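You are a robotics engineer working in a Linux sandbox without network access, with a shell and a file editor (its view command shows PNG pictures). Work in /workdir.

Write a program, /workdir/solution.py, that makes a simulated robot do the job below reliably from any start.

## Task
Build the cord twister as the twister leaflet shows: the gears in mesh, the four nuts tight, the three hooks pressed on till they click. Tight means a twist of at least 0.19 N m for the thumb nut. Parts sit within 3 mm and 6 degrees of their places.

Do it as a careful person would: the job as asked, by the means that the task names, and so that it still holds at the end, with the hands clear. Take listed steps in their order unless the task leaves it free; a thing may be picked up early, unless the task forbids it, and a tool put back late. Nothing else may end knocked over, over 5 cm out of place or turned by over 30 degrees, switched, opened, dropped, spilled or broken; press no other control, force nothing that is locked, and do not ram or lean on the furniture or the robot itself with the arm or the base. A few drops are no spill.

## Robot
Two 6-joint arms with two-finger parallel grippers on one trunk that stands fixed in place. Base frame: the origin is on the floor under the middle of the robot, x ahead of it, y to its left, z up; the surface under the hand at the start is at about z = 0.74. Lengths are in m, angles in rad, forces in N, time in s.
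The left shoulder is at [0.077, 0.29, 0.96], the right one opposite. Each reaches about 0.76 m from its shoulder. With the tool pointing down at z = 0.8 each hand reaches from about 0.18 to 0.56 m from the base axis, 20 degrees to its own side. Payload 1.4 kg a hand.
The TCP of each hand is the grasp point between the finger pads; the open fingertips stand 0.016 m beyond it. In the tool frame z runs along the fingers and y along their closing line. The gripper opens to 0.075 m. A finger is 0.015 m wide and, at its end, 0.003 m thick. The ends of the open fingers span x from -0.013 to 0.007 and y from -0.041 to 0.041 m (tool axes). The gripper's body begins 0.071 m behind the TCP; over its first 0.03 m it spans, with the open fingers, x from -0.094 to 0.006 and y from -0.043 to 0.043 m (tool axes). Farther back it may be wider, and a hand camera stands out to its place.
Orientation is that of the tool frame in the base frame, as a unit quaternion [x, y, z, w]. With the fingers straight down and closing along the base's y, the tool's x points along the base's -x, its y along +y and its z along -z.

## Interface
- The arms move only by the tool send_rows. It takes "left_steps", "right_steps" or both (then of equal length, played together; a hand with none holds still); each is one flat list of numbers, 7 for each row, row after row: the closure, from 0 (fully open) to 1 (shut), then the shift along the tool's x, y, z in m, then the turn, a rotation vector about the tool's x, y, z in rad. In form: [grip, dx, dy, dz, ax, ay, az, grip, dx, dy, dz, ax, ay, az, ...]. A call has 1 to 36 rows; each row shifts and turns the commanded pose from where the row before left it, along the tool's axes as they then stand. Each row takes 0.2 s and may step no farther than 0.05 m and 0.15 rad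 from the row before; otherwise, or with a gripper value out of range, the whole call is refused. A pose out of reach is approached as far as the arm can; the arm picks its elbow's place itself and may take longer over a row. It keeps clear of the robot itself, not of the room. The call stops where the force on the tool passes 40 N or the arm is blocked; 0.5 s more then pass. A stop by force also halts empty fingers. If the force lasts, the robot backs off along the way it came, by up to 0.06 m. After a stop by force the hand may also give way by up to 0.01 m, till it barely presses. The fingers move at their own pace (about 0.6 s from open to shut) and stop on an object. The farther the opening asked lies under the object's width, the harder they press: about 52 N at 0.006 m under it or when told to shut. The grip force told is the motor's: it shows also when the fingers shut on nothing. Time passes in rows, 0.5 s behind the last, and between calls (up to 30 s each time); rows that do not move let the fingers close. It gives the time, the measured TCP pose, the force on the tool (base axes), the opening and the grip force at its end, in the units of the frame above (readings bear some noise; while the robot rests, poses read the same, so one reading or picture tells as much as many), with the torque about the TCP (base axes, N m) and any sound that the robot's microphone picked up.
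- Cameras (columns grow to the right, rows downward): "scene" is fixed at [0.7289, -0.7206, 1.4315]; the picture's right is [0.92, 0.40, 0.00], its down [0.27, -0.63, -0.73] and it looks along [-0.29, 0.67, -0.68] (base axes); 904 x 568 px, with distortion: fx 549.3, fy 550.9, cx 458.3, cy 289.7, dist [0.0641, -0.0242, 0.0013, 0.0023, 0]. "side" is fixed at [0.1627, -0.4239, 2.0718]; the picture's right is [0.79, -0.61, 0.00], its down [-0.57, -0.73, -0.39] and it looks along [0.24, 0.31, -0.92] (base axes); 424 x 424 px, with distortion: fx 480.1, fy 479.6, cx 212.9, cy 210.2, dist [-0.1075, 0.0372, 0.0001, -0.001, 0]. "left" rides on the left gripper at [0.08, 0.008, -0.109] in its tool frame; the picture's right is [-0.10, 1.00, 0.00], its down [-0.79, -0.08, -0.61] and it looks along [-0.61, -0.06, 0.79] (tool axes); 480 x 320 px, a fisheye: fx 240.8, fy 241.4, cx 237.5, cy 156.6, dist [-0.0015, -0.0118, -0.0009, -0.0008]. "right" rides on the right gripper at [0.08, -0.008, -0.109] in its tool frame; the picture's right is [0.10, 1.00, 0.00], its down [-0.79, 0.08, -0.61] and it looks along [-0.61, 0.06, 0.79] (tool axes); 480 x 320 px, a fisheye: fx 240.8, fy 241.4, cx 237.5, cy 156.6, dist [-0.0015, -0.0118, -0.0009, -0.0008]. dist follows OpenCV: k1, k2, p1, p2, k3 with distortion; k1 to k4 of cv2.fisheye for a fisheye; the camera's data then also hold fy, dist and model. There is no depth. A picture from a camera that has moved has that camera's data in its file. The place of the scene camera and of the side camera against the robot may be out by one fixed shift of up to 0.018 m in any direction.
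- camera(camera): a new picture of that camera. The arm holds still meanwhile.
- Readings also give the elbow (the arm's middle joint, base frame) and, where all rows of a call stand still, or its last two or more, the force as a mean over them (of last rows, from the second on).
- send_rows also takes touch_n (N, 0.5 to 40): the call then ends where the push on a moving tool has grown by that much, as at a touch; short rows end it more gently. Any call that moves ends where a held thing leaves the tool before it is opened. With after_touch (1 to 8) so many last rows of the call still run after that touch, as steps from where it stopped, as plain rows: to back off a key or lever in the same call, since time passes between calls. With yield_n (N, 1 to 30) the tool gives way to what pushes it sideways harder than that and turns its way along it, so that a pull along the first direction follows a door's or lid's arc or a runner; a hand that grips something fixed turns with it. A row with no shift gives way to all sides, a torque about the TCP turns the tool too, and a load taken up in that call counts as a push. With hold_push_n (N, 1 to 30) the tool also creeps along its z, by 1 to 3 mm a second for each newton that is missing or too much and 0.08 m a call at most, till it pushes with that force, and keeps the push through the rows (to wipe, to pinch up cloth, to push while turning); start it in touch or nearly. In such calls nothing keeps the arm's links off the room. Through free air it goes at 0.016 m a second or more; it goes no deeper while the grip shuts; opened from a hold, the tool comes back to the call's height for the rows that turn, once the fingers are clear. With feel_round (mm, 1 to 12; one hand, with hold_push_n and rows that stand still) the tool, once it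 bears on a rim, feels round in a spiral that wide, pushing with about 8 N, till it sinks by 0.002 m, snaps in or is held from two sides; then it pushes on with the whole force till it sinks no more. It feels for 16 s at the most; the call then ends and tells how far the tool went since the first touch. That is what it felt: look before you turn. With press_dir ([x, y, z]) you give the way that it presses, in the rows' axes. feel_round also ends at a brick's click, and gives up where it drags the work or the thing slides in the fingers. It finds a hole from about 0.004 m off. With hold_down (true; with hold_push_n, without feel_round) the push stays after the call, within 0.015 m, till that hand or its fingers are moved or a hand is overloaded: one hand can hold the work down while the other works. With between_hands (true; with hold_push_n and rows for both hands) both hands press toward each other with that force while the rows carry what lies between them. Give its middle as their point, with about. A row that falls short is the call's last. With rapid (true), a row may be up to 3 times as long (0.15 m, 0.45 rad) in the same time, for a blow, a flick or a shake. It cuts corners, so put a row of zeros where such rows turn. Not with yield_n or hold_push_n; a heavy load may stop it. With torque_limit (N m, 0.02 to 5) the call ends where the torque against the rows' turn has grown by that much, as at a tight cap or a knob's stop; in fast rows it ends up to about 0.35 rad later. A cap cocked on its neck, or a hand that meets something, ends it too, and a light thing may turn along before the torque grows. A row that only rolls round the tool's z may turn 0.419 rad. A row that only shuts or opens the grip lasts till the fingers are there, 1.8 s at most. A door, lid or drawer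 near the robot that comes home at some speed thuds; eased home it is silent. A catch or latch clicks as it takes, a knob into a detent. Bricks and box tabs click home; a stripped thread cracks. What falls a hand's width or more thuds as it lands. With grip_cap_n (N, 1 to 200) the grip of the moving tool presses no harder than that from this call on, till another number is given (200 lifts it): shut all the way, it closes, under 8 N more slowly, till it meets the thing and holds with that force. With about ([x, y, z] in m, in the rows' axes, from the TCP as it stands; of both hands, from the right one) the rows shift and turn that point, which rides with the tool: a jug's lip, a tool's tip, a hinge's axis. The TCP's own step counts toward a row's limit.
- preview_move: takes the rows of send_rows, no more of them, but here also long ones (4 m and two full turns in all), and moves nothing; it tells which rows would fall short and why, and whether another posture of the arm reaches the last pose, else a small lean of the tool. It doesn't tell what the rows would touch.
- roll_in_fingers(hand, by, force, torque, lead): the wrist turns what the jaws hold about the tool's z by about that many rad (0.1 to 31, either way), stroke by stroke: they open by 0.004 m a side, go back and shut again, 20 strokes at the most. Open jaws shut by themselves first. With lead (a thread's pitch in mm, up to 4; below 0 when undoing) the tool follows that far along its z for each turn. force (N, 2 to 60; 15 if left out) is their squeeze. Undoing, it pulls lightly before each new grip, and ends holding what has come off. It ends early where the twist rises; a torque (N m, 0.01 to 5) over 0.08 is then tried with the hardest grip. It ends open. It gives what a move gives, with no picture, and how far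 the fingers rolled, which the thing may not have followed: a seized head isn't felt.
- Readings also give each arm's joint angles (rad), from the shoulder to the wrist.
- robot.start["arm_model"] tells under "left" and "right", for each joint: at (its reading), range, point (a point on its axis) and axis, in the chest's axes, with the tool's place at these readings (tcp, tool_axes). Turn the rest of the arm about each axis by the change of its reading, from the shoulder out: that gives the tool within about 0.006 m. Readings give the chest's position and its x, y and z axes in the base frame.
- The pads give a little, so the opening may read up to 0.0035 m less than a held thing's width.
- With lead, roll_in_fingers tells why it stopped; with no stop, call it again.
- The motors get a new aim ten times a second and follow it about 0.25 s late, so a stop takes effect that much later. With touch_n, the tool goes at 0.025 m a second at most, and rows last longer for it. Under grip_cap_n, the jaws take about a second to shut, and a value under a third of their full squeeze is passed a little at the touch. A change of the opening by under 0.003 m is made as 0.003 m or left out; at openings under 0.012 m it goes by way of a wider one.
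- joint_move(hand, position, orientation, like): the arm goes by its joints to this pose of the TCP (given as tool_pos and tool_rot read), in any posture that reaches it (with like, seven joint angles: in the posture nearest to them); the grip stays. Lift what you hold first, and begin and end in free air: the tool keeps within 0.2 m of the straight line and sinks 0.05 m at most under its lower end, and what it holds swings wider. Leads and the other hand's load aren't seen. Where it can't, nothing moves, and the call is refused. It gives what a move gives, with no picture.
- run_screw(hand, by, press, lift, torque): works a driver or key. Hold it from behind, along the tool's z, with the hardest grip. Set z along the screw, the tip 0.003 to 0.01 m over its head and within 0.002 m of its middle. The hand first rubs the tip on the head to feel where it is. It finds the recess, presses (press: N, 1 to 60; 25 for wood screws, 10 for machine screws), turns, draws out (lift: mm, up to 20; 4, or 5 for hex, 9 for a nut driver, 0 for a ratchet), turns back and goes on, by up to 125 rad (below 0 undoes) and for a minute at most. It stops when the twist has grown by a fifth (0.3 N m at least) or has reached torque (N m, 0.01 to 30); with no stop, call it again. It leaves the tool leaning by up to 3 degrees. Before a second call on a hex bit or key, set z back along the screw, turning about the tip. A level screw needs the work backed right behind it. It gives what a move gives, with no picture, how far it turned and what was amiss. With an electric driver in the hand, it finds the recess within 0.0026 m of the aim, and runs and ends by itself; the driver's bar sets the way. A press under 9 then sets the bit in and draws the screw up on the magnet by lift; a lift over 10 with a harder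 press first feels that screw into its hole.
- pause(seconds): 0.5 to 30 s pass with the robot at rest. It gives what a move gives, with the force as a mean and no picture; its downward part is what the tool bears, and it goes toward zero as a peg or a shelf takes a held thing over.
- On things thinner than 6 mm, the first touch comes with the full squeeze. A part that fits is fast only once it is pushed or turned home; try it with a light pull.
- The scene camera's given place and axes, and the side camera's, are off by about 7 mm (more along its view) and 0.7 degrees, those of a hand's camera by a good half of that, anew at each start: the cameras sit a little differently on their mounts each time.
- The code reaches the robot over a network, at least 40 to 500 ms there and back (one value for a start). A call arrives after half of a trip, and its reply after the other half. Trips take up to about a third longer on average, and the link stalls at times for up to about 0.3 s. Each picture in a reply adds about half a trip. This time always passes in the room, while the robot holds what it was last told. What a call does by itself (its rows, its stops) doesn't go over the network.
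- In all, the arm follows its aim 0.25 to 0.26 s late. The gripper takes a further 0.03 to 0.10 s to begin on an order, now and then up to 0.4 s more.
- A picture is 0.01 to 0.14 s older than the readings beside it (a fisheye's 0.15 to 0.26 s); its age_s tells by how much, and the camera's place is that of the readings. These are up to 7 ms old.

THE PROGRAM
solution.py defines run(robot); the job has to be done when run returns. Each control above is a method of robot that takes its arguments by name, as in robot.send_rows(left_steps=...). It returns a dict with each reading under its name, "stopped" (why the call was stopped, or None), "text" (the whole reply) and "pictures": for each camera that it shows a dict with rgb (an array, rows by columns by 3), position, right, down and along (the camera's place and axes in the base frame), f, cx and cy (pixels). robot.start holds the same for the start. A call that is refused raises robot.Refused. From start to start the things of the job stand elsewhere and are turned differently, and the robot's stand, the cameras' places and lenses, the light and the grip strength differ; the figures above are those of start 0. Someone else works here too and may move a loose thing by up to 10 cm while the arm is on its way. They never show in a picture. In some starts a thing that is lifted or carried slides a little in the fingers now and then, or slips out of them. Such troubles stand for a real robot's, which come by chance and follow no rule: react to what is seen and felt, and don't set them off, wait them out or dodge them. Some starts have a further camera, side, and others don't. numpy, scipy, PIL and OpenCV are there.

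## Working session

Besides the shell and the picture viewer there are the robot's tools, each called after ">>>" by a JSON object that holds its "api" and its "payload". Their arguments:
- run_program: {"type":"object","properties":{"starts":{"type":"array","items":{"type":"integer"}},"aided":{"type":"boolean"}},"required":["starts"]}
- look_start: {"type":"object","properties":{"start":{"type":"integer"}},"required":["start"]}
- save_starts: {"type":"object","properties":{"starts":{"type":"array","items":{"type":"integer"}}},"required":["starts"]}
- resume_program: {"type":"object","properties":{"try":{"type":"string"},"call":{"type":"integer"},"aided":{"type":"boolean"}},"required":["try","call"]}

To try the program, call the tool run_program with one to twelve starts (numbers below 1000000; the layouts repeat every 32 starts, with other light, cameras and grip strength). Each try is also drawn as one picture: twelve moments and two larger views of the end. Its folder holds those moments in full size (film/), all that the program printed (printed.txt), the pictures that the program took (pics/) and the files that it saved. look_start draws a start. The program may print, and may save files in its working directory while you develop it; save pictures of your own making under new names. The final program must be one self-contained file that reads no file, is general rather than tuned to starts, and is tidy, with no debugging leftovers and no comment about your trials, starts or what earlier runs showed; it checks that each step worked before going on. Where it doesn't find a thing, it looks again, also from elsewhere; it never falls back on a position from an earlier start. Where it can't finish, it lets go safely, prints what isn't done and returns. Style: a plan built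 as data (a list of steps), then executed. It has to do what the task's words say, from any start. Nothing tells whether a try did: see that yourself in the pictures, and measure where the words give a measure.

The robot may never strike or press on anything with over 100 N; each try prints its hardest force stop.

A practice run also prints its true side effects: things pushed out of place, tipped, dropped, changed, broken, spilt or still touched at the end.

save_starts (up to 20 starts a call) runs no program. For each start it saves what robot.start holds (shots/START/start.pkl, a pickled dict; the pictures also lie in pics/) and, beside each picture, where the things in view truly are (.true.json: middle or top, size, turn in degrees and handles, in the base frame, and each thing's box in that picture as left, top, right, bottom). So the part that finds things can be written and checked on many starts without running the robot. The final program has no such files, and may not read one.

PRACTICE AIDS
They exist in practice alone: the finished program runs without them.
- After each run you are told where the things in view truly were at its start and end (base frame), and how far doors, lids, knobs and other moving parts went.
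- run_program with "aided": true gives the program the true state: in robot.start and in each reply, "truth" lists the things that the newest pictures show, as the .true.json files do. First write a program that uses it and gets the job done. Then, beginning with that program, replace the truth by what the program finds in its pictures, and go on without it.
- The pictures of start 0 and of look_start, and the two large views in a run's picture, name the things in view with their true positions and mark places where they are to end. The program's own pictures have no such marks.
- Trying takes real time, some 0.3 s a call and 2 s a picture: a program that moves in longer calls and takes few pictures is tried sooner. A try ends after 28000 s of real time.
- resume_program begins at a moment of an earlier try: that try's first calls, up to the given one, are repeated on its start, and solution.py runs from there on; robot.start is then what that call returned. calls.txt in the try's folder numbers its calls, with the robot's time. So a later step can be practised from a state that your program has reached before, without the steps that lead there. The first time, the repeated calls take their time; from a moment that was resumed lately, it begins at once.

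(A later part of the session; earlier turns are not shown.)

```bash
cd /workdir; cat src/j_find.py src/k_cell.py src/l_finder.py
```

```text
# ---------------------------------------------------------------- finding parts

CELL = 2 * MM
BENCH = np.array([(-244, -470), (240, 470)]) * MM


def tones(rgb):
    """Brightness (as a logarithm), yellowness and redness of colours."""
    red, green, blue = np.moveaxis(rgb, -1, 0)
    total = red + green + blue + 25
    return np.stack([np.log(total), (green - blue) / total, (red - green) / total], -1)


def blurred(image, sigma):
    return cv2.GaussianBlur(np.asarray(image, np.float32), (0, 0), sigma / CELL)


def bench_level(base, points):
    """The height of the mat or the table under the points."""
    local = apply(inverse(base.frame), points)[..., :2]
    return np.where(((local > MAT.low[:2]) & (local < MAT.high[:2])).all(-1), MAT_LEVEL, TABLE_LEVEL)


class Chart:
    """The bench as seen from above, merged from several shots, at a height over it.

    Its layers tell how much detail, darkness, yellow and red each cell has beyond the bench around it.
    """

    def __init__(self, base, shots, screens, height):
        x, y = np.meshgrid(*[np.arange(low, high, CELL) for low, high in BENCH.T], indexing="ij")
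        self.points = apply(base.frame, np.dstack([x, y, 0 * x]).reshape(-1, 3)).reshape(x.shape + (3,))
        self.points[..., 2] = bench_level(base, self.points) + height
        coarse = self.points[1::3, 1::3]
        total, self.weight = np.zeros(x.shape + (4,)), np.zeros(x.shape)
        for shot in shots:
            rays = coarse.reshape(-1, 3) - shot.eye
            behind = shot.eye + rays * (1 - height / rays[:, 2:])
            seen = shot.shows(behind, screens, grown=3 * MM) & (apply(inverse(base.frame), behind)[:, 0] > TABLE.low[0])
            seen = cv2.resize(np.float32(seen).reshape(coarse.shape[:2]), x.shape[::-1]) > 0.5
            if seen.any():
                rays = self.points - shot.eye
                weight = seen * np.clip(blurred(seen, 4 * MM) * 2.5 - 1.2, 0, 1) * rays[..., 2] ** 2 / (rays * rays).sum(-1) ** 2.5
                total += weight[..., None] * self.measure(tones(shot.sample(shot.pixels(self.points))), seen)
                self.weight += weight
        self.layer = dict(zip(("detail", "dark", "yellow", "red"), np.moveaxis(total, -1, 0) / (self.weight + 3)))

    @staticmethod
    def measure(tone, seen):
        def mean(values, sigma):
            return blurred(values * seen[..., None], sigma) / (blurred(seen, sigma)[..., None] + 0.02)

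        smooth = mean(tone, 3 * MM)
        across, down = np.gradient(tone[..., 0])
        xx, xy, yy = np.moveaxis(mean(np.dstack([across * across, across * down, down * down]), 5 * MM), -1, 0)
        detail = np.sqrt(np.maximum((xx + yy) / 2 - np.hypot((xx - yy) / 2, xy), 0))
        dark = mean(tone, 30 * MM)[..., 0] - smooth[..., 0]
        return np.dstack([detail, dark, smooth[..., 1:] - np.median(tone[seen][:, 1:], 0)])

    def places(self, kind):
        """Places that look like a part of the kind, the likeliest first."""
        layer, (size, least) = self.layer[kind.colour], LOOKS[kind.colour]
        if kind is LID:
            layer, size, least = np.minimum(layer, 0.1), 40 * MM, 0.04
        plain = np.clip(1.5 - np.hypot(self.layer["yellow"], self.layer["red"]) / 0.1, 0, 1)
        layer = blurred(layer * (plain if kind.colour in ("dark", "detail") else 1), size)
        top = cv2.dilate(layer, cv2.getStructuringElement(cv2.MORPH_ELLIPSE, (2 * int(20 * MM / CELL) + 1,) * 2))
        cells = np.argwhere((layer >= top) & (layer > least))
        return [self.points[cell] for cell in sorted(map(tuple, cells), key=lambda cell: -layer[cell])]

    def cloth(self):
        """The blue-green cloth as a body, if it is on the chart."""
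        teal = cv2.erode(np.uint8(self.layer["red"] < -0.1), np.ones((7, 7), np.uint8))
        count, labels, stats, _ = cv2.connectedComponentsWithStats(teal)
        if count < 2 or stats[1:, 4].max() < 100:
            return []
        rim = self.points[labels == 1 + stats[1:, 4].argmax()][:, :2] / MM
        return [Body(Shape(hulls=[[(x, y, z) for x, y in rim[ConvexHull(rim).vertices] for z in (0, 55)]]),
                     pose(place=TABLE_LEVEL * UP))]


# For each layer of the chart: the size of a part's mark on it, and the least height of that mark.
LOOKS = {"red": (12 * MM, 0.06), "yellow": (4 * MM, 0.07), "dark": (4 * MM, 0.3), "detail": (5 * MM, 0.03)}


def find_leaflet(base, shots):
    """The leaflet's body, from the step in brightness along its foot and its sides."""
    slope = unit(LEAFLET.corners[0][1] - LEAFLET.corners[0][0])
    foot = np.outer(np.linspace(-0.15, 0.15, 16), [0, 1, 0])
    sides = np.vstack([np.outer(np.linspace(0.02, 0.12, 6), slope) + [0, y, 0] for y in (-0.212, 0.212)])

    def best(frames, edge, inward):
        total = 0
        for shot in shots:
            points = apply(frames, np.vstack([edge + 7 * MM * inward, edge - 7 * MM * inward])).reshape(-1, 3)
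            light = tones(shot.sample(shot.pixels(points).reshape(len(frames), -1, 2)))[..., 0].reshape(len(frames), 2, -1)
            seen = shot.shows(points).reshape(light.shape).all(1)
            total = total + (np.clip(light[:, 0] - light[:, 1], -0.4, 0.4) * seen).sum(1)
        return frames[total.argmax()]

    ahead, yaw = grid(np.arange(-34, 50, 3) * MM, np.radians(np.arange(-10, 11, 2)))
    frame = best(base.frame @ pose(about("z", yaw), LEAFLET_PLACE + np.outer(ahead, [1, 0, 0])), foot, slope)
    along = frame @ pose(place=np.outer(np.arange(-60, 61, 3) * MM, [0, 1, 0]))
    return Body(LEAFLET, best(along, sides, -np.sign(sides) * [0, 1, 0]))


def attitudes(tilt):
    """Rotations that give a part's axis the tilt (in degrees), with headings all round."""
    count = 1 + int(22 * abs(np.sin(tilt * DEG)))
    return about("z", np.arange(count) * 2 * np.pi / count) @ about("y", tilt * DEG)


def colour_fits(kind, shot, body):
    """Whether the picture has the kind's colour where the body is."""
    inner = apply(body.frame, 0.3 * body.shape.middle + 0.7 * body.shape.skin)
    around = body.middle + ring_marks(0, 0, 0, body.shape.radius + 8 * MM, 4 * MM)[:, :3]
    light, yellow, red = np.moveaxis(tones(shot.sample(shot.pixels(inner)))
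                                     - np.median(tones(shot.sample(shot.pixels(around))), 0), -1, 0)
    share = {"red": red > 0.1, "yellow": (yellow > 0.05) & (red < 2 * yellow), "dark": light < -0.5,
             "detail": (np.hypot(yellow, red) < 0.1) & (light > -0.9)}[kind.colour].mean()
    return share > 0.4


def follow(kind, body, shots, others):
    """The body after matching it in the shots, which may disagree a little, and how well it fits them."""
    for shot in shots + shots:
        body = track(Body(body.shape, body.frame, body.doubt + spread(3 * MM, 1 * DEG)), shot, others)[0]
    body = Body(body.shape, body.frame, spread(3 * MM, 0.5 * DEG))
    scores, shares = np.transpose([track(body, shot, others)[1:] for shot in shots])
    core = apply(body.frame, kind.core)[None]
    clashes = any(other.distance(core)[0] < 3 * MM for other in others if isinstance(other, Part) or other.shape is RACK)
    likely = not clashes and any(colour_fits(kind, shot, body) for shot in shots)
    return body, likely * scores @ shares / max(shares.sum(), 0.55 * len(shots))


def likeliest(fits, shots, others):
    """Of pairs of a body and how well it fits the shots, the best; the more of it is in view, the better."""
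    return max(fits, key=lambda fit: fit[1] * sum(len(shot.outline(fit[0], others)[0]) for shot in shots) ** 0.25)


def identify(kind, place, level, shots, others):
    """The pose of a part of the kind that rests on the level near the place, and how well it fits the shots."""
    shape = kind.shape
    doubt = spread(np.array([1, 1, 0.3]) * np.clip(0.3 * shape.radius, 6 * MM, 12 * MM), 7 * DEG)
    others = [b for b in others if b.distance(place[None], 0.15)[0] < 0.15]

    def rough(frame):
        return sum(shot.slide(Body(shape, frame, doubt), others)[1] for shot in shots)

    def tried(frame, flaw, count):
        fits = [follow(kind, Body(shape, twisted, doubt), shots, others)
                for twisted in sorted(frame @ twists, key=rough, reverse=True)[:count]]
        return [(body, score - flaw) for body, score in fits]

    steps = {0: 1, 1: 60 if kind is LID else 8}.get(kind.teeth, 3)
    twists = pose(about("z", np.arange(steps) * 2 * np.pi / max(kind.teeth, 1) / steps))
    guesses = []
    for tilt in kind.tilts + kind.leans:
        frames = [laid_on(shape, axes, np.r_[place[:2], level]) for axes in attitudes(tilt)]
        if kind is STRAND_HOOK:
            frames += [shifted(frame, (place - apply(frame, kind.core)) * [1, 1, 0]) for frame in frames]
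        flaw = 0.04 * (tilt in kind.leans)
        scores = np.array([rough(frame) for frame in frames]) - 2 * flaw
        guesses += [(score + (score == scores.max() and not flaw), frame, flaw) for score, frame in zip(scores, frames)]
    guesses = sorted(guesses, key=lambda guess: -guess[0])[:10]
    fits = [found for _, frame, flaw in guesses for found in tried(frame, flaw, max(1, 6 // len(guesses)))]
    best = likeliest(fits, shots, others)[0].frame
    if abs(best[2, 2]) < 0.7 and not kind.meshes:
        fits += tried(best, 0, 2) + tried(best @ pose(FLIPPED, 2 * kind.core), 0, 3)
    return likeliest(fits, shots, others)

# ---------------------------------------------------------------- the work cell

class Cell:
    """The two hands and what is known about the bench. level is the height that the hands travel and look above."""

    def __init__(self, robot):
        self.robot = robot
        self.hands = [Hand(robot, "left"), Hand(robot, "right")]
        self.fixtures = [Body(STAND, pose()), Body(TABLE, pose(place=(0.4, 0, PLATE_LEVEL)))]
        self.base, self.parts, self.survey = None, [], []
        self.level = HIGH_LEVEL

    def obstacles(self, hand, skip=()):
        other = self.hands[hand is self.hands[0]]
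        idle = Body(IDLE_HAND, self.rest_pose(other))
        return [b for b in self.fixtures + self.parts + [idle] if not any(b is s for s in skip)]

    def others(self, *skip):
        """The bodies on the bench that may hide something."""
        return [b for b in self.fixtures[3:] + self.parts if not any(b is s for s in skip)]

    def rest_pose(self, hand):
        return pose(tool_axes(0.5 * np.sign(hand.arm.root[1]), 0), hand.arm.root * [0, 1.42, 0] + [0.28, 0, 0.98])

    def travel(self, hand, goal, rest=2):
        """Takes the hand through free air to the goal, with the other one out of the way."""
        other = self.hands[hand is self.hands[0]]
        if np.linalg.norm(difference(other.aim, self.rest_pose(other))[:3]) > 0.02:
            self.park(other)
        self.move(hand, goal, rest)

    def park(self, hand):
        self.move(hand, self.rest_pose(hand), 1)

    def move(self, hand, goal, rest):
        for patience in (1, 2, 5):
            path = route(hand, hand.aim, hand.within_reach(goal), self.obstacles(hand), self.level)
            if path is None:
                raise Trouble(f"the {hand.side} hand finds no free way")
            stopped = hand.play(path, rest=rest)
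            if not stopped and lengths(np.array([hand.frame, hand.aim]), 5 * MM, 1.1 * DEG)[0] < patience:
                return
            if stopped not in (None, "out of reach"):
                break
            hand.anchor()
        raise Trouble(f"the {hand.side} hand did not get to its place: {stopped or 'it lags behind'}")

    def look_from(self, hand, frame):
        self.travel(hand, frame, rest=3)
        return hand.look()

    def overview(self, stations):
        """Pictures of the bench from camera stations (x, y on the hand's own side, tilt)."""
        shots = []
        for hand in self.hands:
            for x, y, tilt in stations:
                eye = np.array([x, y * np.sign(hand.arm.root[1]), 1.06])
                axes = tool_axes(0.3 * heading(eye - hand.arm.root), tilt * DEG)
                nearer = np.outer(np.arange(0, 0.5, 0.05), (hand.arm.root - eye) * [1, 1, 0])
                frames = pose(axes, eye + nearer - axes @ hand.mount[:3, 3])
                shots.append(self.look_from(hand, frames[np.argmax(hand.margin(frames) > 0.1)]))
        self.survey += shots
        return shots

    def set_base(self, base):
        self.base = base
        self.fixtures[1:] = [Body(shape, base.frame) for shape in (TABLE, MAT, STOPS, RACK, RAILS)]
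        self.fixtures += [base, Body(LEAFLET, base.frame @ pose(place=LEAFLET_PLACE - [30 * MM, 0, 0]))]

    def find_station(self):
        """Finds the base and calibrates both arms on it."""
        for hand in self.hands:
            hand.anchor()
        for stations in OVERVIEWS:
            found = [body for body in map(find_base, self.overview(stations)) if body]
            if found:
                break
        else:
            raise Trouble("the base is nowhere to be seen")
        self.set_base(consensus(found))
        views = [self.base_views(hand) for hand in self.hands[::-1]][::-1]
        base, misses = calibrate(self.hands, views, consensus([body for seen in views for _, body in seen]))
        if np.median(misses) > 8:
            raise Trouble("the views of the base do not agree")
        self.set_base(base)
        for shot in self.survey:
            shot.hand.place_shot(shot)
        self.fixtures[-1] = find_leaflet(base, self.survey)

    def base_views(self, hand, count=8):
        """Sightings of the base from postures that differ as much as they can."""
        frames, sights, distances = viewpoints(hand, self.base.frame[:3, 3], np.arange(0.21, 0.46, 0.04))
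        balls = hand.balls(OPENING)
        cost = np.where(lowest_point(balls, frames) > HIGH_LEVEL + 0.015, view_costs(sights, distances, 60 * DEG), np.inf)
        frames = frames[np.argsort(cost)[:max(60, np.sum(cost < cost.min() + 1.6))]]
        frames = frames[clearance(balls, frames, self.obstacles(hand)) > 35 * MM]
        joints, chosen = hand.joints(frames), [0]
        while len(chosen) < min(2 * count, len(frames)):
            apart = np.linalg.norm((joints[:, None] - joints[chosen]) * [2, 1, 1, 1, 1, 0.5], axis=2)
            chosen.append(int(apart.min(1).argmax()))
        seen = []
        for k in sorted(chosen[:count], key=lambda k: joints[k, 5]) + chosen[count:]:
            if len(seen) < count:
                self.survey.append(self.look_from(hand, frames[k]))
                body = find_base(self.survey[-1])
                seen += [(self.survey[-1], body)] if body else []
        if len(seen) < 4:
            raise Trouble(f"the {hand.side} camera does not make out the base")
        return seen

    def look_at(self, target, distance, elevation=55, unlike=(), skip=()):
        """A picture of the target from a clear viewpoint, at about the distance and elevation asked for.

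        unlike are earlier shots whose line of sight is to be avoided, and skip bodies that may hide the target.
        """
        options = []
        probes = target + box(*np.array([(-10, -10, -2), (10, 10, 6)]) * MM)
        for hand in self.hands:
            frames, sights, distances = viewpoints(hand, target, distance + np.arange(0, 0.3, 0.03), sides=(-20, 0, 20))
            balls, bodies = hand.balls(OPENING, hand.load), self.obstacles(hand)
            cost = view_costs(sights, distances, elevation * DEG) + 0.15 * abs(hand.joints(frames) - hand.joints(hand.aim)).sum(1)
            for shot in unlike:
                cost += 3 * np.clip(1 - np.arccos(np.clip(sights @ unit(target - shot.eye), -1, 1)) / (40 * DEG), 0, 1)
            order = np.argsort(np.where(lowest_point(balls, frames) > self.level, cost, np.inf))[:600]
            screens = [b for b in self.others(*skip) if b.distance(target[None], 0.1)[0] < 0.1]
            free = (k for piece in np.array_split(order, 10) if len(piece)
                    for k in piece[clearance(balls, frames[piece], bodies) > 18 * MM])
            for k in itertools.islice(free, 60):
                hidden = np.any([b.hides(target - distances[k] * sights[k], probes) for b in screens], 0)
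                options.append((cost[k] + 6 * np.mean(hidden), hand, frames[k]))
                if not np.any(hidden):
                    break
        if not options:
            raise Trouble("no camera can be brought to look there")
        _, hand, frame = min(options, key=lambda option: option[0])
        return self.look_from(hand, frame)


LOW_LEVEL, HIGH_LEVEL = 0.806, 0.85
IDLE_HAND = Shape(hulls=[box((-110, -50, -290), (20, 50, 16)), box((0, -25, -130), (100, 25, -90))])
OVERVIEWS = [[(0.22, 0.38, -12), (0.40, 0.40, 12), (0.40, 0.12, 12), (0.22, 0.12, -12)],
             [(0.25, 0.25, -10), (0.33, 0.50, 0), (0.46, 0.27, 22), (0.33, 0.02, 5)]]


# ---------------------------------------------------------------- taking stock

SWEEP = [(-170, 300), (100, 300), (140, 170), (140, 50), (-170, 80), (-170, -80), (140, -50), (140, -170), (20, -330),
         (-170, -320)]
LEAST_FIT, GOOD_FIT = 0.3, 0.43


class Finder(Cell):
    """Finds the loose parts: first their places on a chart of the bench, then their poses from close by."""

    def missing(self, kind):
        known = self.parts + [hand.part for hand in self.hands if hand.part]
        return kind.count - sum(part.kind is kind for part in known)

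    def beware(self):
        """Keeps the hands above the height that the parts not yet found may have."""
        self.level = HIGH_LEVEL if self.missing(DRIVE) or self.missing(PINION) else LOW_LEVEL

    def on_bench(self, places, z):
        return apply(self.base.frame, np.c_[places, np.full(len(places), z)] * MM)

    def sweep(self, targets, elevation):
        return [self.look_at(target, 0.24, elevation) for target in targets]

    def take_stock(self):
        self.beware()
        self.survey += self.sweep(self.on_bench(SWEEP, -30), 75)
        self.fixtures += Chart(self.base, self.survey, self.others(), 20 * MM).cloth()
        for kind in KINDS:
            homes = self.on_bench(RACK_HOLES, 0) if kind is PINION else []
            self.search(kind, self.survey, homes)
        self.survey = []
        for kind in KINDS:
            self.find_again(kind)

    def find_again(self, kind, place=None):
        """Finds the missing parts of the kind, around the place or else anywhere on the bench."""
        self.beware()
        if place is not None:
            self.search(kind, self.sweep(place + 70 * MM * ring_marks(0, 0, 0, 1)[::3, :3], 70))
        for elevation, least in ((75, GOOD_FIT), (55, 0.85 * GOOD_FIT)):
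            if self.missing(kind):
                self.search(kind, self.sweep(self.on_bench(SWEEP + [(0, 0)], -30), elevation), least=least)
        if self.missing(kind):
            raise Trouble(f"a {kind.name} is nowhere to be seen")

    def search(self, kind, shots, homes=(), least=GOOD_FIT):
        for home in homes:
            self.examine(kind, home)
        if self.missing(kind):
            screens = [body for body in self.fixtures[:1] + self.others() if (kind, body.shape) != (LID, RAILS)]
            chart = Chart(self.base, shots, screens, kind.height)
            for place in chart.places(kind)[:self.missing(kind) + 5]:
                taken = any(np.linalg.norm(part.middle[:2] - place[:2]) < 16 * MM for part in self.parts)
                if self.missing(kind) and not taken:
                    self.examine(kind, place, least=least)

    def supports(self, kind, place):
        """The heights of what a part of the kind may rest on at the place, the likeliest first."""
        if kind is PINION and np.linalg.norm((self.on_bench(RACK_HOLES, 0) - place)[:, :2], axis=1).min() < 10 * MM:
            return [PLATE_LEVEL - 4 * MM]
        levels = [PLATE_LEVEL + RAILS.high[2]] if kind is LID else []
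        for body in self.fixtures + self.parts:
            if body.shape in (TABLE, MAT, RACK, BASE, COVER):
                slab, local = body.shape.corners[0], apply(inverse(body.frame), place)
                if np.all((local > slab.min(0))[:2] & (local < slab.max(0))[:2]):
                    levels.append(body.frame[2, 3] + slab[:, 2].max())
        return sorted(levels or [TABLE_LEVEL], reverse=True)[:1 + (kind is LID)]

    def examine(self, kind, place, last=None, least=GOOD_FIT):
        """Looks at the place from two sides, and notes the part of the kind there. last is a frame it may have."""
        levels = self.supports(kind, place)
        target = np.r_[place[:2], levels[0] + kind.height]
        distance, shots = max(0.16, 0.11 + 1.5 * kind.shape.radius), []
        guesses = [] if last is None else [last]
        for count in (2, 3):
            while len(shots) < count:
                shots.append(self.look_at(target, distance, unlike=shots))
            found = [follow(kind, Body(kind.shape, frame, spread(4 * MM, 5 * DEG)), shots, self.others()) for frame in guesses]
            for level in levels:
                if all(score < GOOD_FIT for _, score in found[len(guesses):]):
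                    found.append(identify(kind, np.r_[target[:2], level + kind.height], level, shots, self.others()))
            body, score = likeliest(found, shots, self.others())
            if not 0.6 * LEAST_FIT < score < 1.1 * GOOD_FIT:
                break
            guesses, target = [body.frame], body.middle
        if score < least:
            return False
        self.parts.append(self.settled(kind, body))
        self.beware()
        return True

    def settled(self, kind, body):
        """The part at the body's pose, laid on what bears it."""
        axis, frame, lean = body.frame[:3, 2], body.frame, 4 * DEG
        tilt = min(np.radians(kind.tilts), key=lambda tilt: abs(tilt - np.arccos(axis[2])))
        if abs(tilt - np.arccos(axis[2])) < 7 * DEG:
            flat = np.r_[np.sin(tilt) * unit(axis[:2]), np.cos(tilt)]
            frame, lean = swung(frame, body.middle, align(axis, flat)), 0.7 * DEG
        skin = apply(frame, kind.shape.skin)
        feet = skin if lean > DEG else [np.r_[apply(frame, kind.core)[:2], skin[:, 2].min()]]
        sink = [min(foot[2] - np.array(self.supports(kind, foot)), key=abs) for foot in feet]
        doubt = spread(np.array([3, 3, 3.5]) * MM, [lean, lean, 3 * DEG]) + spin_doubt(frame, 5 * DEG)
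        return Part(kind, shifted(frame, -min(sink) * (abs(min(sink)) < 8 * MM) * UP), doubt)

    def look_anew(self, part):
        """Finds a part that may have moved."""
        self.parts.remove(part)
        self.beware()
        if not self.examine(part.kind, part.middle, part.frame):
            self.find_again(part.kind, part.middle)
```

```bash
cd /workdir; cat src/m_handle.py src/n_push.py
```

```text
# ---------------------------------------------------------------- picking up and setting down

def carried(tool, old, new, teeth=0):
    """The tool pose that stands to a round part at the frame new as it stood to it at the frame old."""
    rotation = turn(align(old[:3, 2], new[:3, 2]))
    if teeth:
        spin = heading(new[:3, :3].T @ rotation @ old[:3, 0])
        rotation = turn(-wrap(spin, 2 * np.pi / teeth) * new[:3, 2]) @ rotation
    return pose(rotation, new[:3, 3] - rotation @ old[:3, 3]) @ tool


class Handler(Finder):
    """Picks parts up and sets them down, watching them with the hand cameras."""

    def pick(self, part, move):
        hand, kind = move.hand, part.kind

        def grasp(body):
            return carried(move.pick, part.frame, body.frame, kind.teeth * kind.meshes)

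        hand.gap = move.width + SPARE_GAP
        self.travel(hand, shifted(move.pick, HOVER * move.pick_way), rest=3)
        seen, score, _ = track(part, hand.look(), self.others(part))
        if score > LEAST_FIT and np.linalg.norm((seen.middle - part.middle)[:2]) > 8 * MM:
            self.parts[self.parts.index(part)] = self.settled(kind, seen)
            raise Trouble(f"the {kind.name} lies elsewhere than it seemed to")
        part.unsure = True
        if score < LEAST_FIT:
            raise Trouble(f"the {kind.name} is not where it was")
        hand.exit = shifted(grasp(seen), HOVER * move.pick_way)
        for steps in ((33, 26, 19, 14), (9, 4, 0)):
            hand.go([shifted(grasp(seen), s * MM * move.pick_way) for s in steps], rest=3)
            closer, score, share = track(Body(part.shape, seen.frame, seen.doubt + spread(0.6 * MM, 0.2 * DEG)),
                                         hand.look(), self.others(part))
            if score < 0.6 * LEAST_FIT and share > 0.4:
                raise Trouble(f"the {kind.name} is not between the fingers")
            seen = closer if score > LEAST_FIT else seen
        hand.settle(grasp(seen), 1.2 * MM, 2)
        before = inverse(hand.frame) @ seen.frame
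        hand.set_gap(0, rest=2, grip_cap_n=7)
        hand.set_gap(0, rest=2, grip_cap_n=200)
        if abs(hand.width + 1.5 * MM - move.width) > 3 * MM:
            found = hand.width
            hand.set_gap(max(move.width, found) + SPARE_GAP)
            raise Trouble(f"the fingers closed to {found / MM:.0f} mm on the {kind.name}")
        self.take(hand, part, before)
        load = hand.balls(hand.width, hand.load)[len(hand.balls(hand.width)):]
        lifts = shifted(hand.aim, np.outer([35, 50, 65], UP) * MM)
        hand.exit = lifts[np.argmax(clearance(load, lifts, self.others()) > 3 * MM)]
        hand.withdraw()
        self.inspect(hand, hand.look())

    def take(self, hand, part, frame):
        """Notes the part as held. The pads centre it and bring its axis into their plane."""
        axis = frame[:3, 2] * [1, 0, 1]
        nearest = frame[:3, 3] - frame[:3, 2] * (frame[:3, 3] @ frame[:3, 2])
        frame = shifted(swung(frame, nearest, align(frame[:3, 2], axis)), [0, -nearest[1], 0])
        doubt = spread(np.array([0.8, 0.3, 0.8]) * MM, np.array([0.5, 1.5, 0.5]) * DEG)
        hand.load = Body(part.shape, frame, doubt + spin_doubt(frame, (3 if part.kind.teeth else 20) * DEG))
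        hand.part, hand.grip, hand.clicked = part, hand.width, False
        self.parts.remove(part)

    def inspect(self, hand, shot):
        """Brings the pose of the held part up to date; it may have slid or turned between the pads."""
        if hand.width < hand.grip - 4 * MM:
            raise Trouble(f"the {hand.part.kind.name} has slipped from the fingers")
        load, view = hand.load, shot.from_tool()
        others = [Body(b.shape, inverse(shot.tool) @ b.frame) for b in self.others()]
        doubt = load.doubt + spread(np.array([0.3, 0.05, 0.3]) * MM, 0.3 * DEG) + spin_doubt(load.frame, 1.5 * DEG)
        rolls = np.radians([0, -2.5, 2.5, -5, 5] if hand.part.kind is LID else [0])
        found = [track(Body(load.shape, load.frame @ pose(about("z", roll)), doubt), view, others) for roll in rolls]
        best, score, _ = max(found, key=lambda entry: view.evidence(entry[0], others))
        if score < 1.3 * GOOD_FIT:
            doubt = doubt + spread(np.array([3, 0.1, 3]) * MM, np.array([1, 5, 1]) * DEG)
            to_beat = 1.2 * view.evidence(best, others) + 3
            for frame in [swung(best.frame, 5 * MM * UP, [0, angle, 0]) for angle in np.radians([0, -10, 10, -22, 22])]:
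                body, slid_score, _ = track(Body(load.shape, frame, doubt), view, others)
                evidence = view.evidence(body, others) * (1 - 0.3 * abs(difference(body.frame, load.frame)[4]))
                if evidence > to_beat:
                    best, score, to_beat = body, slid_score, evidence
        if score > 0.8 * LEAST_FIT:
            hand.load = best

    def let_go(self, hand, way):
        """Opens the fingers and leaves the part along the way."""
        part = hand.part
        part.frame, part.unsure = hand.frame @ hand.load.frame, True
        hand.load = hand.part = None
        self.parts.append(part)
        hand.exit = shifted(hand.aim, HOVER * way)
        hand.set_gap(hand.grip + 1.5 * MM + SPARE_GAP, rest=1)
        hand.withdraw()

    def set_down(self, hand, tool, way):
        """Lowers the part to where the tool pose has it, till the bench bears it."""
        self.travel(hand, shifted(tool, 14 * MM * UP))
        hand.exit = hand.aim
        hand.lower(tool[2, 3] - 14 * MM)
        hand.ease()
        self.let_go(hand, way)

    def free_spots(self, *skip):
        """Roomy places on the mat: the handiest one for each hand, and for both."""
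        x, y = grid(np.arange(-175, 100, 12), np.arange(-290, 291, 12))
        points = self.on_bench(np.c_[x, y], -30)
        room = np.min([body.distance(points + 12 * MM * UP, 0.12) for body in self.others(*skip)], 0)
        strain = np.array([abs(np.linalg.norm((points - hand.arm.root)[:, :2], axis=1) - 0.4) for hand in self.hands])
        costs = [reach / 0.1 + 4 * (1 - room / 0.12) ** 2 + 9 * (room < 35 * MM) for reach in (*strain, strain.max(0))]
        spots = []
        for cost in costs:
            if all(np.linalg.norm(points[cost.argmin()] - spot) > 30 * MM for spot in spots):
                spots.append(points[cost.argmin()])
        return spots

    def put_away(self, hand):
        """Sets the held part down on a free spot, in whatever way the hand can."""
        kind, spots = hand.part.kind, self.free_spots()
        gentle = [frame for spot in spots for frame in resting_frames(kind, spot)[0]]
        turns = about("z", np.radians(np.arange(0, 360, 20))) @ tool_axes(0, np.radians([[0], [25], [50]]))
        anyhow = [laid_on(kind.shape, axes, spot) for spot in spots for axes in turns.reshape(-1, 3, 3) @ hand.load.frame[:3, :3]]
        for frames in (gentle, anyhow):
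            stances = Stances([hand], kind, np.array(frames), inverse(hand.load.frame)[None], np.array([hand.grip]))
            stances.check(np.arange(len(stances.cost)), self.obstacles)
            if np.isfinite(stances.cost).any():
                best = stances.cost.argmin()
                return self.set_down(hand, stances.tools[best], stances.ways[best])
        raise Trouble(f"there is no place to set the {kind.name} down")

    def free_hands(self):
        """Brings both hands into free air with nothing in them."""
        for hand in self.hands:
            if hand.part and hand.width < hand.grip - 4 * MM:
                self.let_go(hand, UP)
            if not hand.part and hand.gap < MM:
                hand.set_gap(hand.width + STROKE_GAP, grip_cap_n=200)
            hand.withdraw()
            if hand.part:
                self.inspect(hand, hand.look())
                self.put_away(hand)

    def regain(self):
        """Frees the hands and finds every part that is missing or may have moved."""
        self.free_hands()
        for part in [part for part in self.parts if part.unsure]:
            self.look_anew(part)
        for kind in KINDS:
            self.find_again(kind)


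# ---------------------------------------------------------------- parts that cannot be gripped where they lie

TILE = 6 * MM
STRETCHES = np.array([10, 20, 30, 45, 60, 75, 90, 105, 120]) * MM


class Ways:
    """How long the way is for a pushed part, from each tile of the bench to a roomy place within easy reach."""

    def __init__(self, cell, part):
        self.base = cell.base
        x, y = np.meshgrid(*[np.arange(low, high, TILE) for low, high in BENCH.T], indexing="ij")
        points = apply(cell.base.frame, np.dstack([x, y, 0 * x]))
        level, radius = apply(part.frame, part.shape.skin)[:, 2].min(), 9 * MM

        def room(size):
            """How far a ball of this size on the part's level could be shifted, if it touches something."""
            centres = points * [1, 1, 0] + (level + size + 3 * MM) * UP
            return np.min([body.distance(centres) for body in cell.fixtures[2:3] + cell.others(part)], 0) - size

        far = np.min([np.linalg.norm((points - hand.arm.root)[..., :2], axis=-1) for hand in cell.hands], 0)
        near_part = np.linalg.norm((points - part.middle)[..., :2], axis=-1) < 2 * TILE
        self.free = ((room(radius) > 0) | near_part) & (x > BENCH[0, 0] + 20 * MM)
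        toll = (1 + (np.maximum(far - 0.6, 0) / 0.06) ** 2 + (room(22 * MM) < 0) + 3 * (room(radius) < 0)
                + (bench_level(cell.base, points) < min(level - 4 * MM, MAT_LEVEL)) + 100 * ~self.free) * TILE
        self.length = np.where((far < 0.55) & (room(45 * MM) > 2.9 * MM) & (x > MAT.low[0] + 25 * MM), 0, 99.0)
        for _ in range(150):
            around = np.pad(self.length, 1, constant_values=99)
            for i, j in itertools.product(range(3), repeat=2):
                onward = around[i:i + len(x), j:j + len(x.T)] + toll * np.hypot(i - 1, j - 1)
                self.length = np.minimum(self.length, onward)

    def gains(self, start, way):
        """By how much each of the stretches from the start shortens the way; nothing beyond an obstacle."""
        local = apply(inverse(self.base.frame), start + np.outer(np.r_[0, STRETCHES], way))[:, :2]
        tiles = np.clip((local - BENCH[0]) / TILE, 0, np.array(self.free.shape) - 1).T
        length = map_coordinates(self.length, tiles, order=1)
        return (length[0] - length[1:]) * np.cumprod(self.free[tuple(tiles.round().astype(int))][1:])


def pushing_poses(hand, gap, part, way, height):
    """Tool poses that put a fingertip at the height behind the part, and the widths of the finger's front there."""
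    sway, tilt, roll = grid(*map(np.radians, (range(-60, 61, 12), range(0, 76, 3), range(-120, 121, 12))))
    axes = tool_axes(heading(part.middle - hand.arm.root) + sway, tilt) @ about("z", roll)
    balls = hand_balls(gap)[hand_balls(gap)[:, 2] > -25 * MM]
    axes = axes[(hand.margin(pose(axes, part.middle - 16 * MM * axes[:, :, 2])) > -0.15)]
    frame = np.array([way, np.cross(UP, way), UP])
    ahead, aside, up = np.moveaxis(frame @ axes @ balls[:, :3].T, 1, 0)
    ahead, up = ahead + balls[:, 3], up - balls[:, 3]
    tip, skin = up.argmin(1), (apply(part.frame, part.shape.skin) - part.middle) @ frame.T
    rise = up - up.min(1, keepdims=True) + height - part.middle[2]
    low = (rise < skin[:, 2].max()) & (abs(balls[:, 1] - balls[tip, 1:2]) < 30 * MM)
    foremost = np.where(low, ahead, -1).max(1)
    front = low & (ahead > foremost[:, None] - 2.5 * MM) & (rise < height - part.middle[2] + 12 * MM)
    left, right = np.where(front, aside, -1).max(1), np.where(front, aside, 1).min(1)
    places = np.c_[skin[:, 0].min() - RUN_UP - foremost, -(left + right) / 2, height - part.middle[2] - up.min(1)]
    tools = pose(axes, part.middle + places @ frame)
    good = front.any(1) & (balls[tip, 2] > 12 * MM) & (lowest_point(hand.balls(gap), tools) > height - 0.1 * MM)
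    return tools[good], (left - right)[good]


RUN_UP = 5 * MM


def plan_push(cell, part):
    """The push that brings the part on the most: the hand, its gap and first pose, and the shift. None if none does."""
    ways, extent = Ways(cell, part), apply(part.frame, part.shape.skin)[:, 2]
    heights = [height for height in extent.min() + np.array([3.5, 10.5, 22]) * MM if height < extent.max() - 3 * MM]
    headings = [(ways.gains(part.middle, way), way) for way in about("z", np.radians(np.arange(0, 360, 15)))[:, :, 0]]
    best = (1 * MM, None)
    for gains, way in sorted(headings, key=lambda entry: -entry[0].max()):
        for height, hand, gap in itertools.product(heights, cell.hands, (0, OPENING)):
            worth = 1 - 25 * (height - heights[0])
            if 0.75 * worth * gains.max() < best[0]:
                continue
            tools, fronts = pushing_poses(hand, gap, part, way, height)
            merit = worth * np.clip(0.4 + fronts / (16 * MM), 0, 1) / (1 + hand.staleness(tools))
            balls, bodies = hand.balls(gap), cell.obstacles(hand, [part])
            ease, alive = np.ones(len(tools)), np.arange(len(tools))

            def sift(shift, bodies, balls=balls):
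                """Those of the poses that are still worth trying after they have been tested at the shift."""
                frames = shifted(tools[alive], shift)
                ease[alive] = np.minimum(ease[alive], np.interp(hand.margin(frames), [0.02, 0.021, 0.3], [0, 0.7, 1]))
                kept = merit[alive] * ease[alive] * gains.max() > best[0]
                room = clearance(balls, frames[kept], bodies) / MM if kept.any() else []
                ease[alive[kept]] = np.minimum(ease[alive[kept]], np.interp(room, [-2, -1.9, 2, 3.4], [0, 0.15, 0.6, 1]))
                return alive[merit[alive] * ease[alive] * gains.max() > best[0]]

            alive = sift(0 * UP, bodies, balls[::7])
            alive = alive[np.argsort(-(merit * ease)[alive])[:300]]
            for rise in (0, 15 * MM, HOVER):
                alive = sift(rise * UP, bodies + [part])
            for stretch, gain in zip(STRETCHES[:gains.argmax() + 1], gains):
                alive = alive[fronts[alive] > (stretch - 45 * MM) / 7]
                alive = sift((stretch + RUN_UP) * way, bodies)
                for k in alive[np.argsort(-(merit * ease)[alive])[:1]]:
                    best = max(best, (merit[k] * ease[k] * gain, (hand, gap, tools[k], stretch * way)), key=lambda b: b[0])
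    return best[1]


class Fetcher(Handler):
    """Brings parts out of places where the fingers cannot get round them."""

    def push(self, part):
        """Pushes the part some way toward a better place with a fingertip. Tells whether there was such a push."""
        found = plan_push(self, part)
        if found is None:
            return False
        hand, hand.gap, start, shift = found
        hand.tried.append(start)
        self.travel(hand, shifted(start, HOVER * UP), rest=3)
        seen, score, _ = track(part, hand.look(), self.others(part))
        if score > LEAST_FIT and np.linalg.norm(seen.middle - part.middle) < 8 * MM:
            start = shifted(start, seen.middle - part.middle)
        part.unsure, hand.exit = True, hand.aim
        hand.go([start], rest=2, stride=8 * MM)
        hand.settle(start, 1.5 * MM, 1)
        hand.go([shifted(hand.aim, shift + RUN_UP * unit(shift))], rest=3, stride=5 * MM)
        part.frame = shifted(part.frame, shift)
        hand.exit = hand.within_reach(shifted(hand.aim, HOVER * UP - RUN_UP * unit(shift)))
        hand.withdraw()
        self.look_anew(part)
        return True

    def grip_on(self, part, bodies):
        """A move that takes the part where it lies, among the fixtures and the bodies."""
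        idle = {hand: self.obstacles(hand, self.parts) for hand in self.hands}
        return plan_move(self.hands, part, [(part.frame, 0)], [], lambda hand: idle[hand] + bodies)

    def gather(self):
        """Fetches the parts that the finished twister would put out of reach, as far as that can be done now."""
        twister, left = Body(TWISTER, self.base.frame), []
        for _ in range(30):
            shaded = (part for part in self.parts if part.kind not in (LID, PINION) and part not in left
                      and apply(inverse(self.base.frame), part.middle)[0] > 0)
            part = next((part for part in shaded if not is_easy(self.grip_on(part, [twister]))), None)
            if part is None:
                return
            move = self.grip_on(part, [other for other in self.parts if other is not part])
            if not is_easy(move) and self.push(part):
                continue
            if move is None:
                left.append(part)
                continue
            move.hand.tried.append(move.pick)
            self.pick(part, move)
            self.put_away(move.hand)
            self.look_anew(part)


def is_easy(move):
    return move is not None and move.cost < 6
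```

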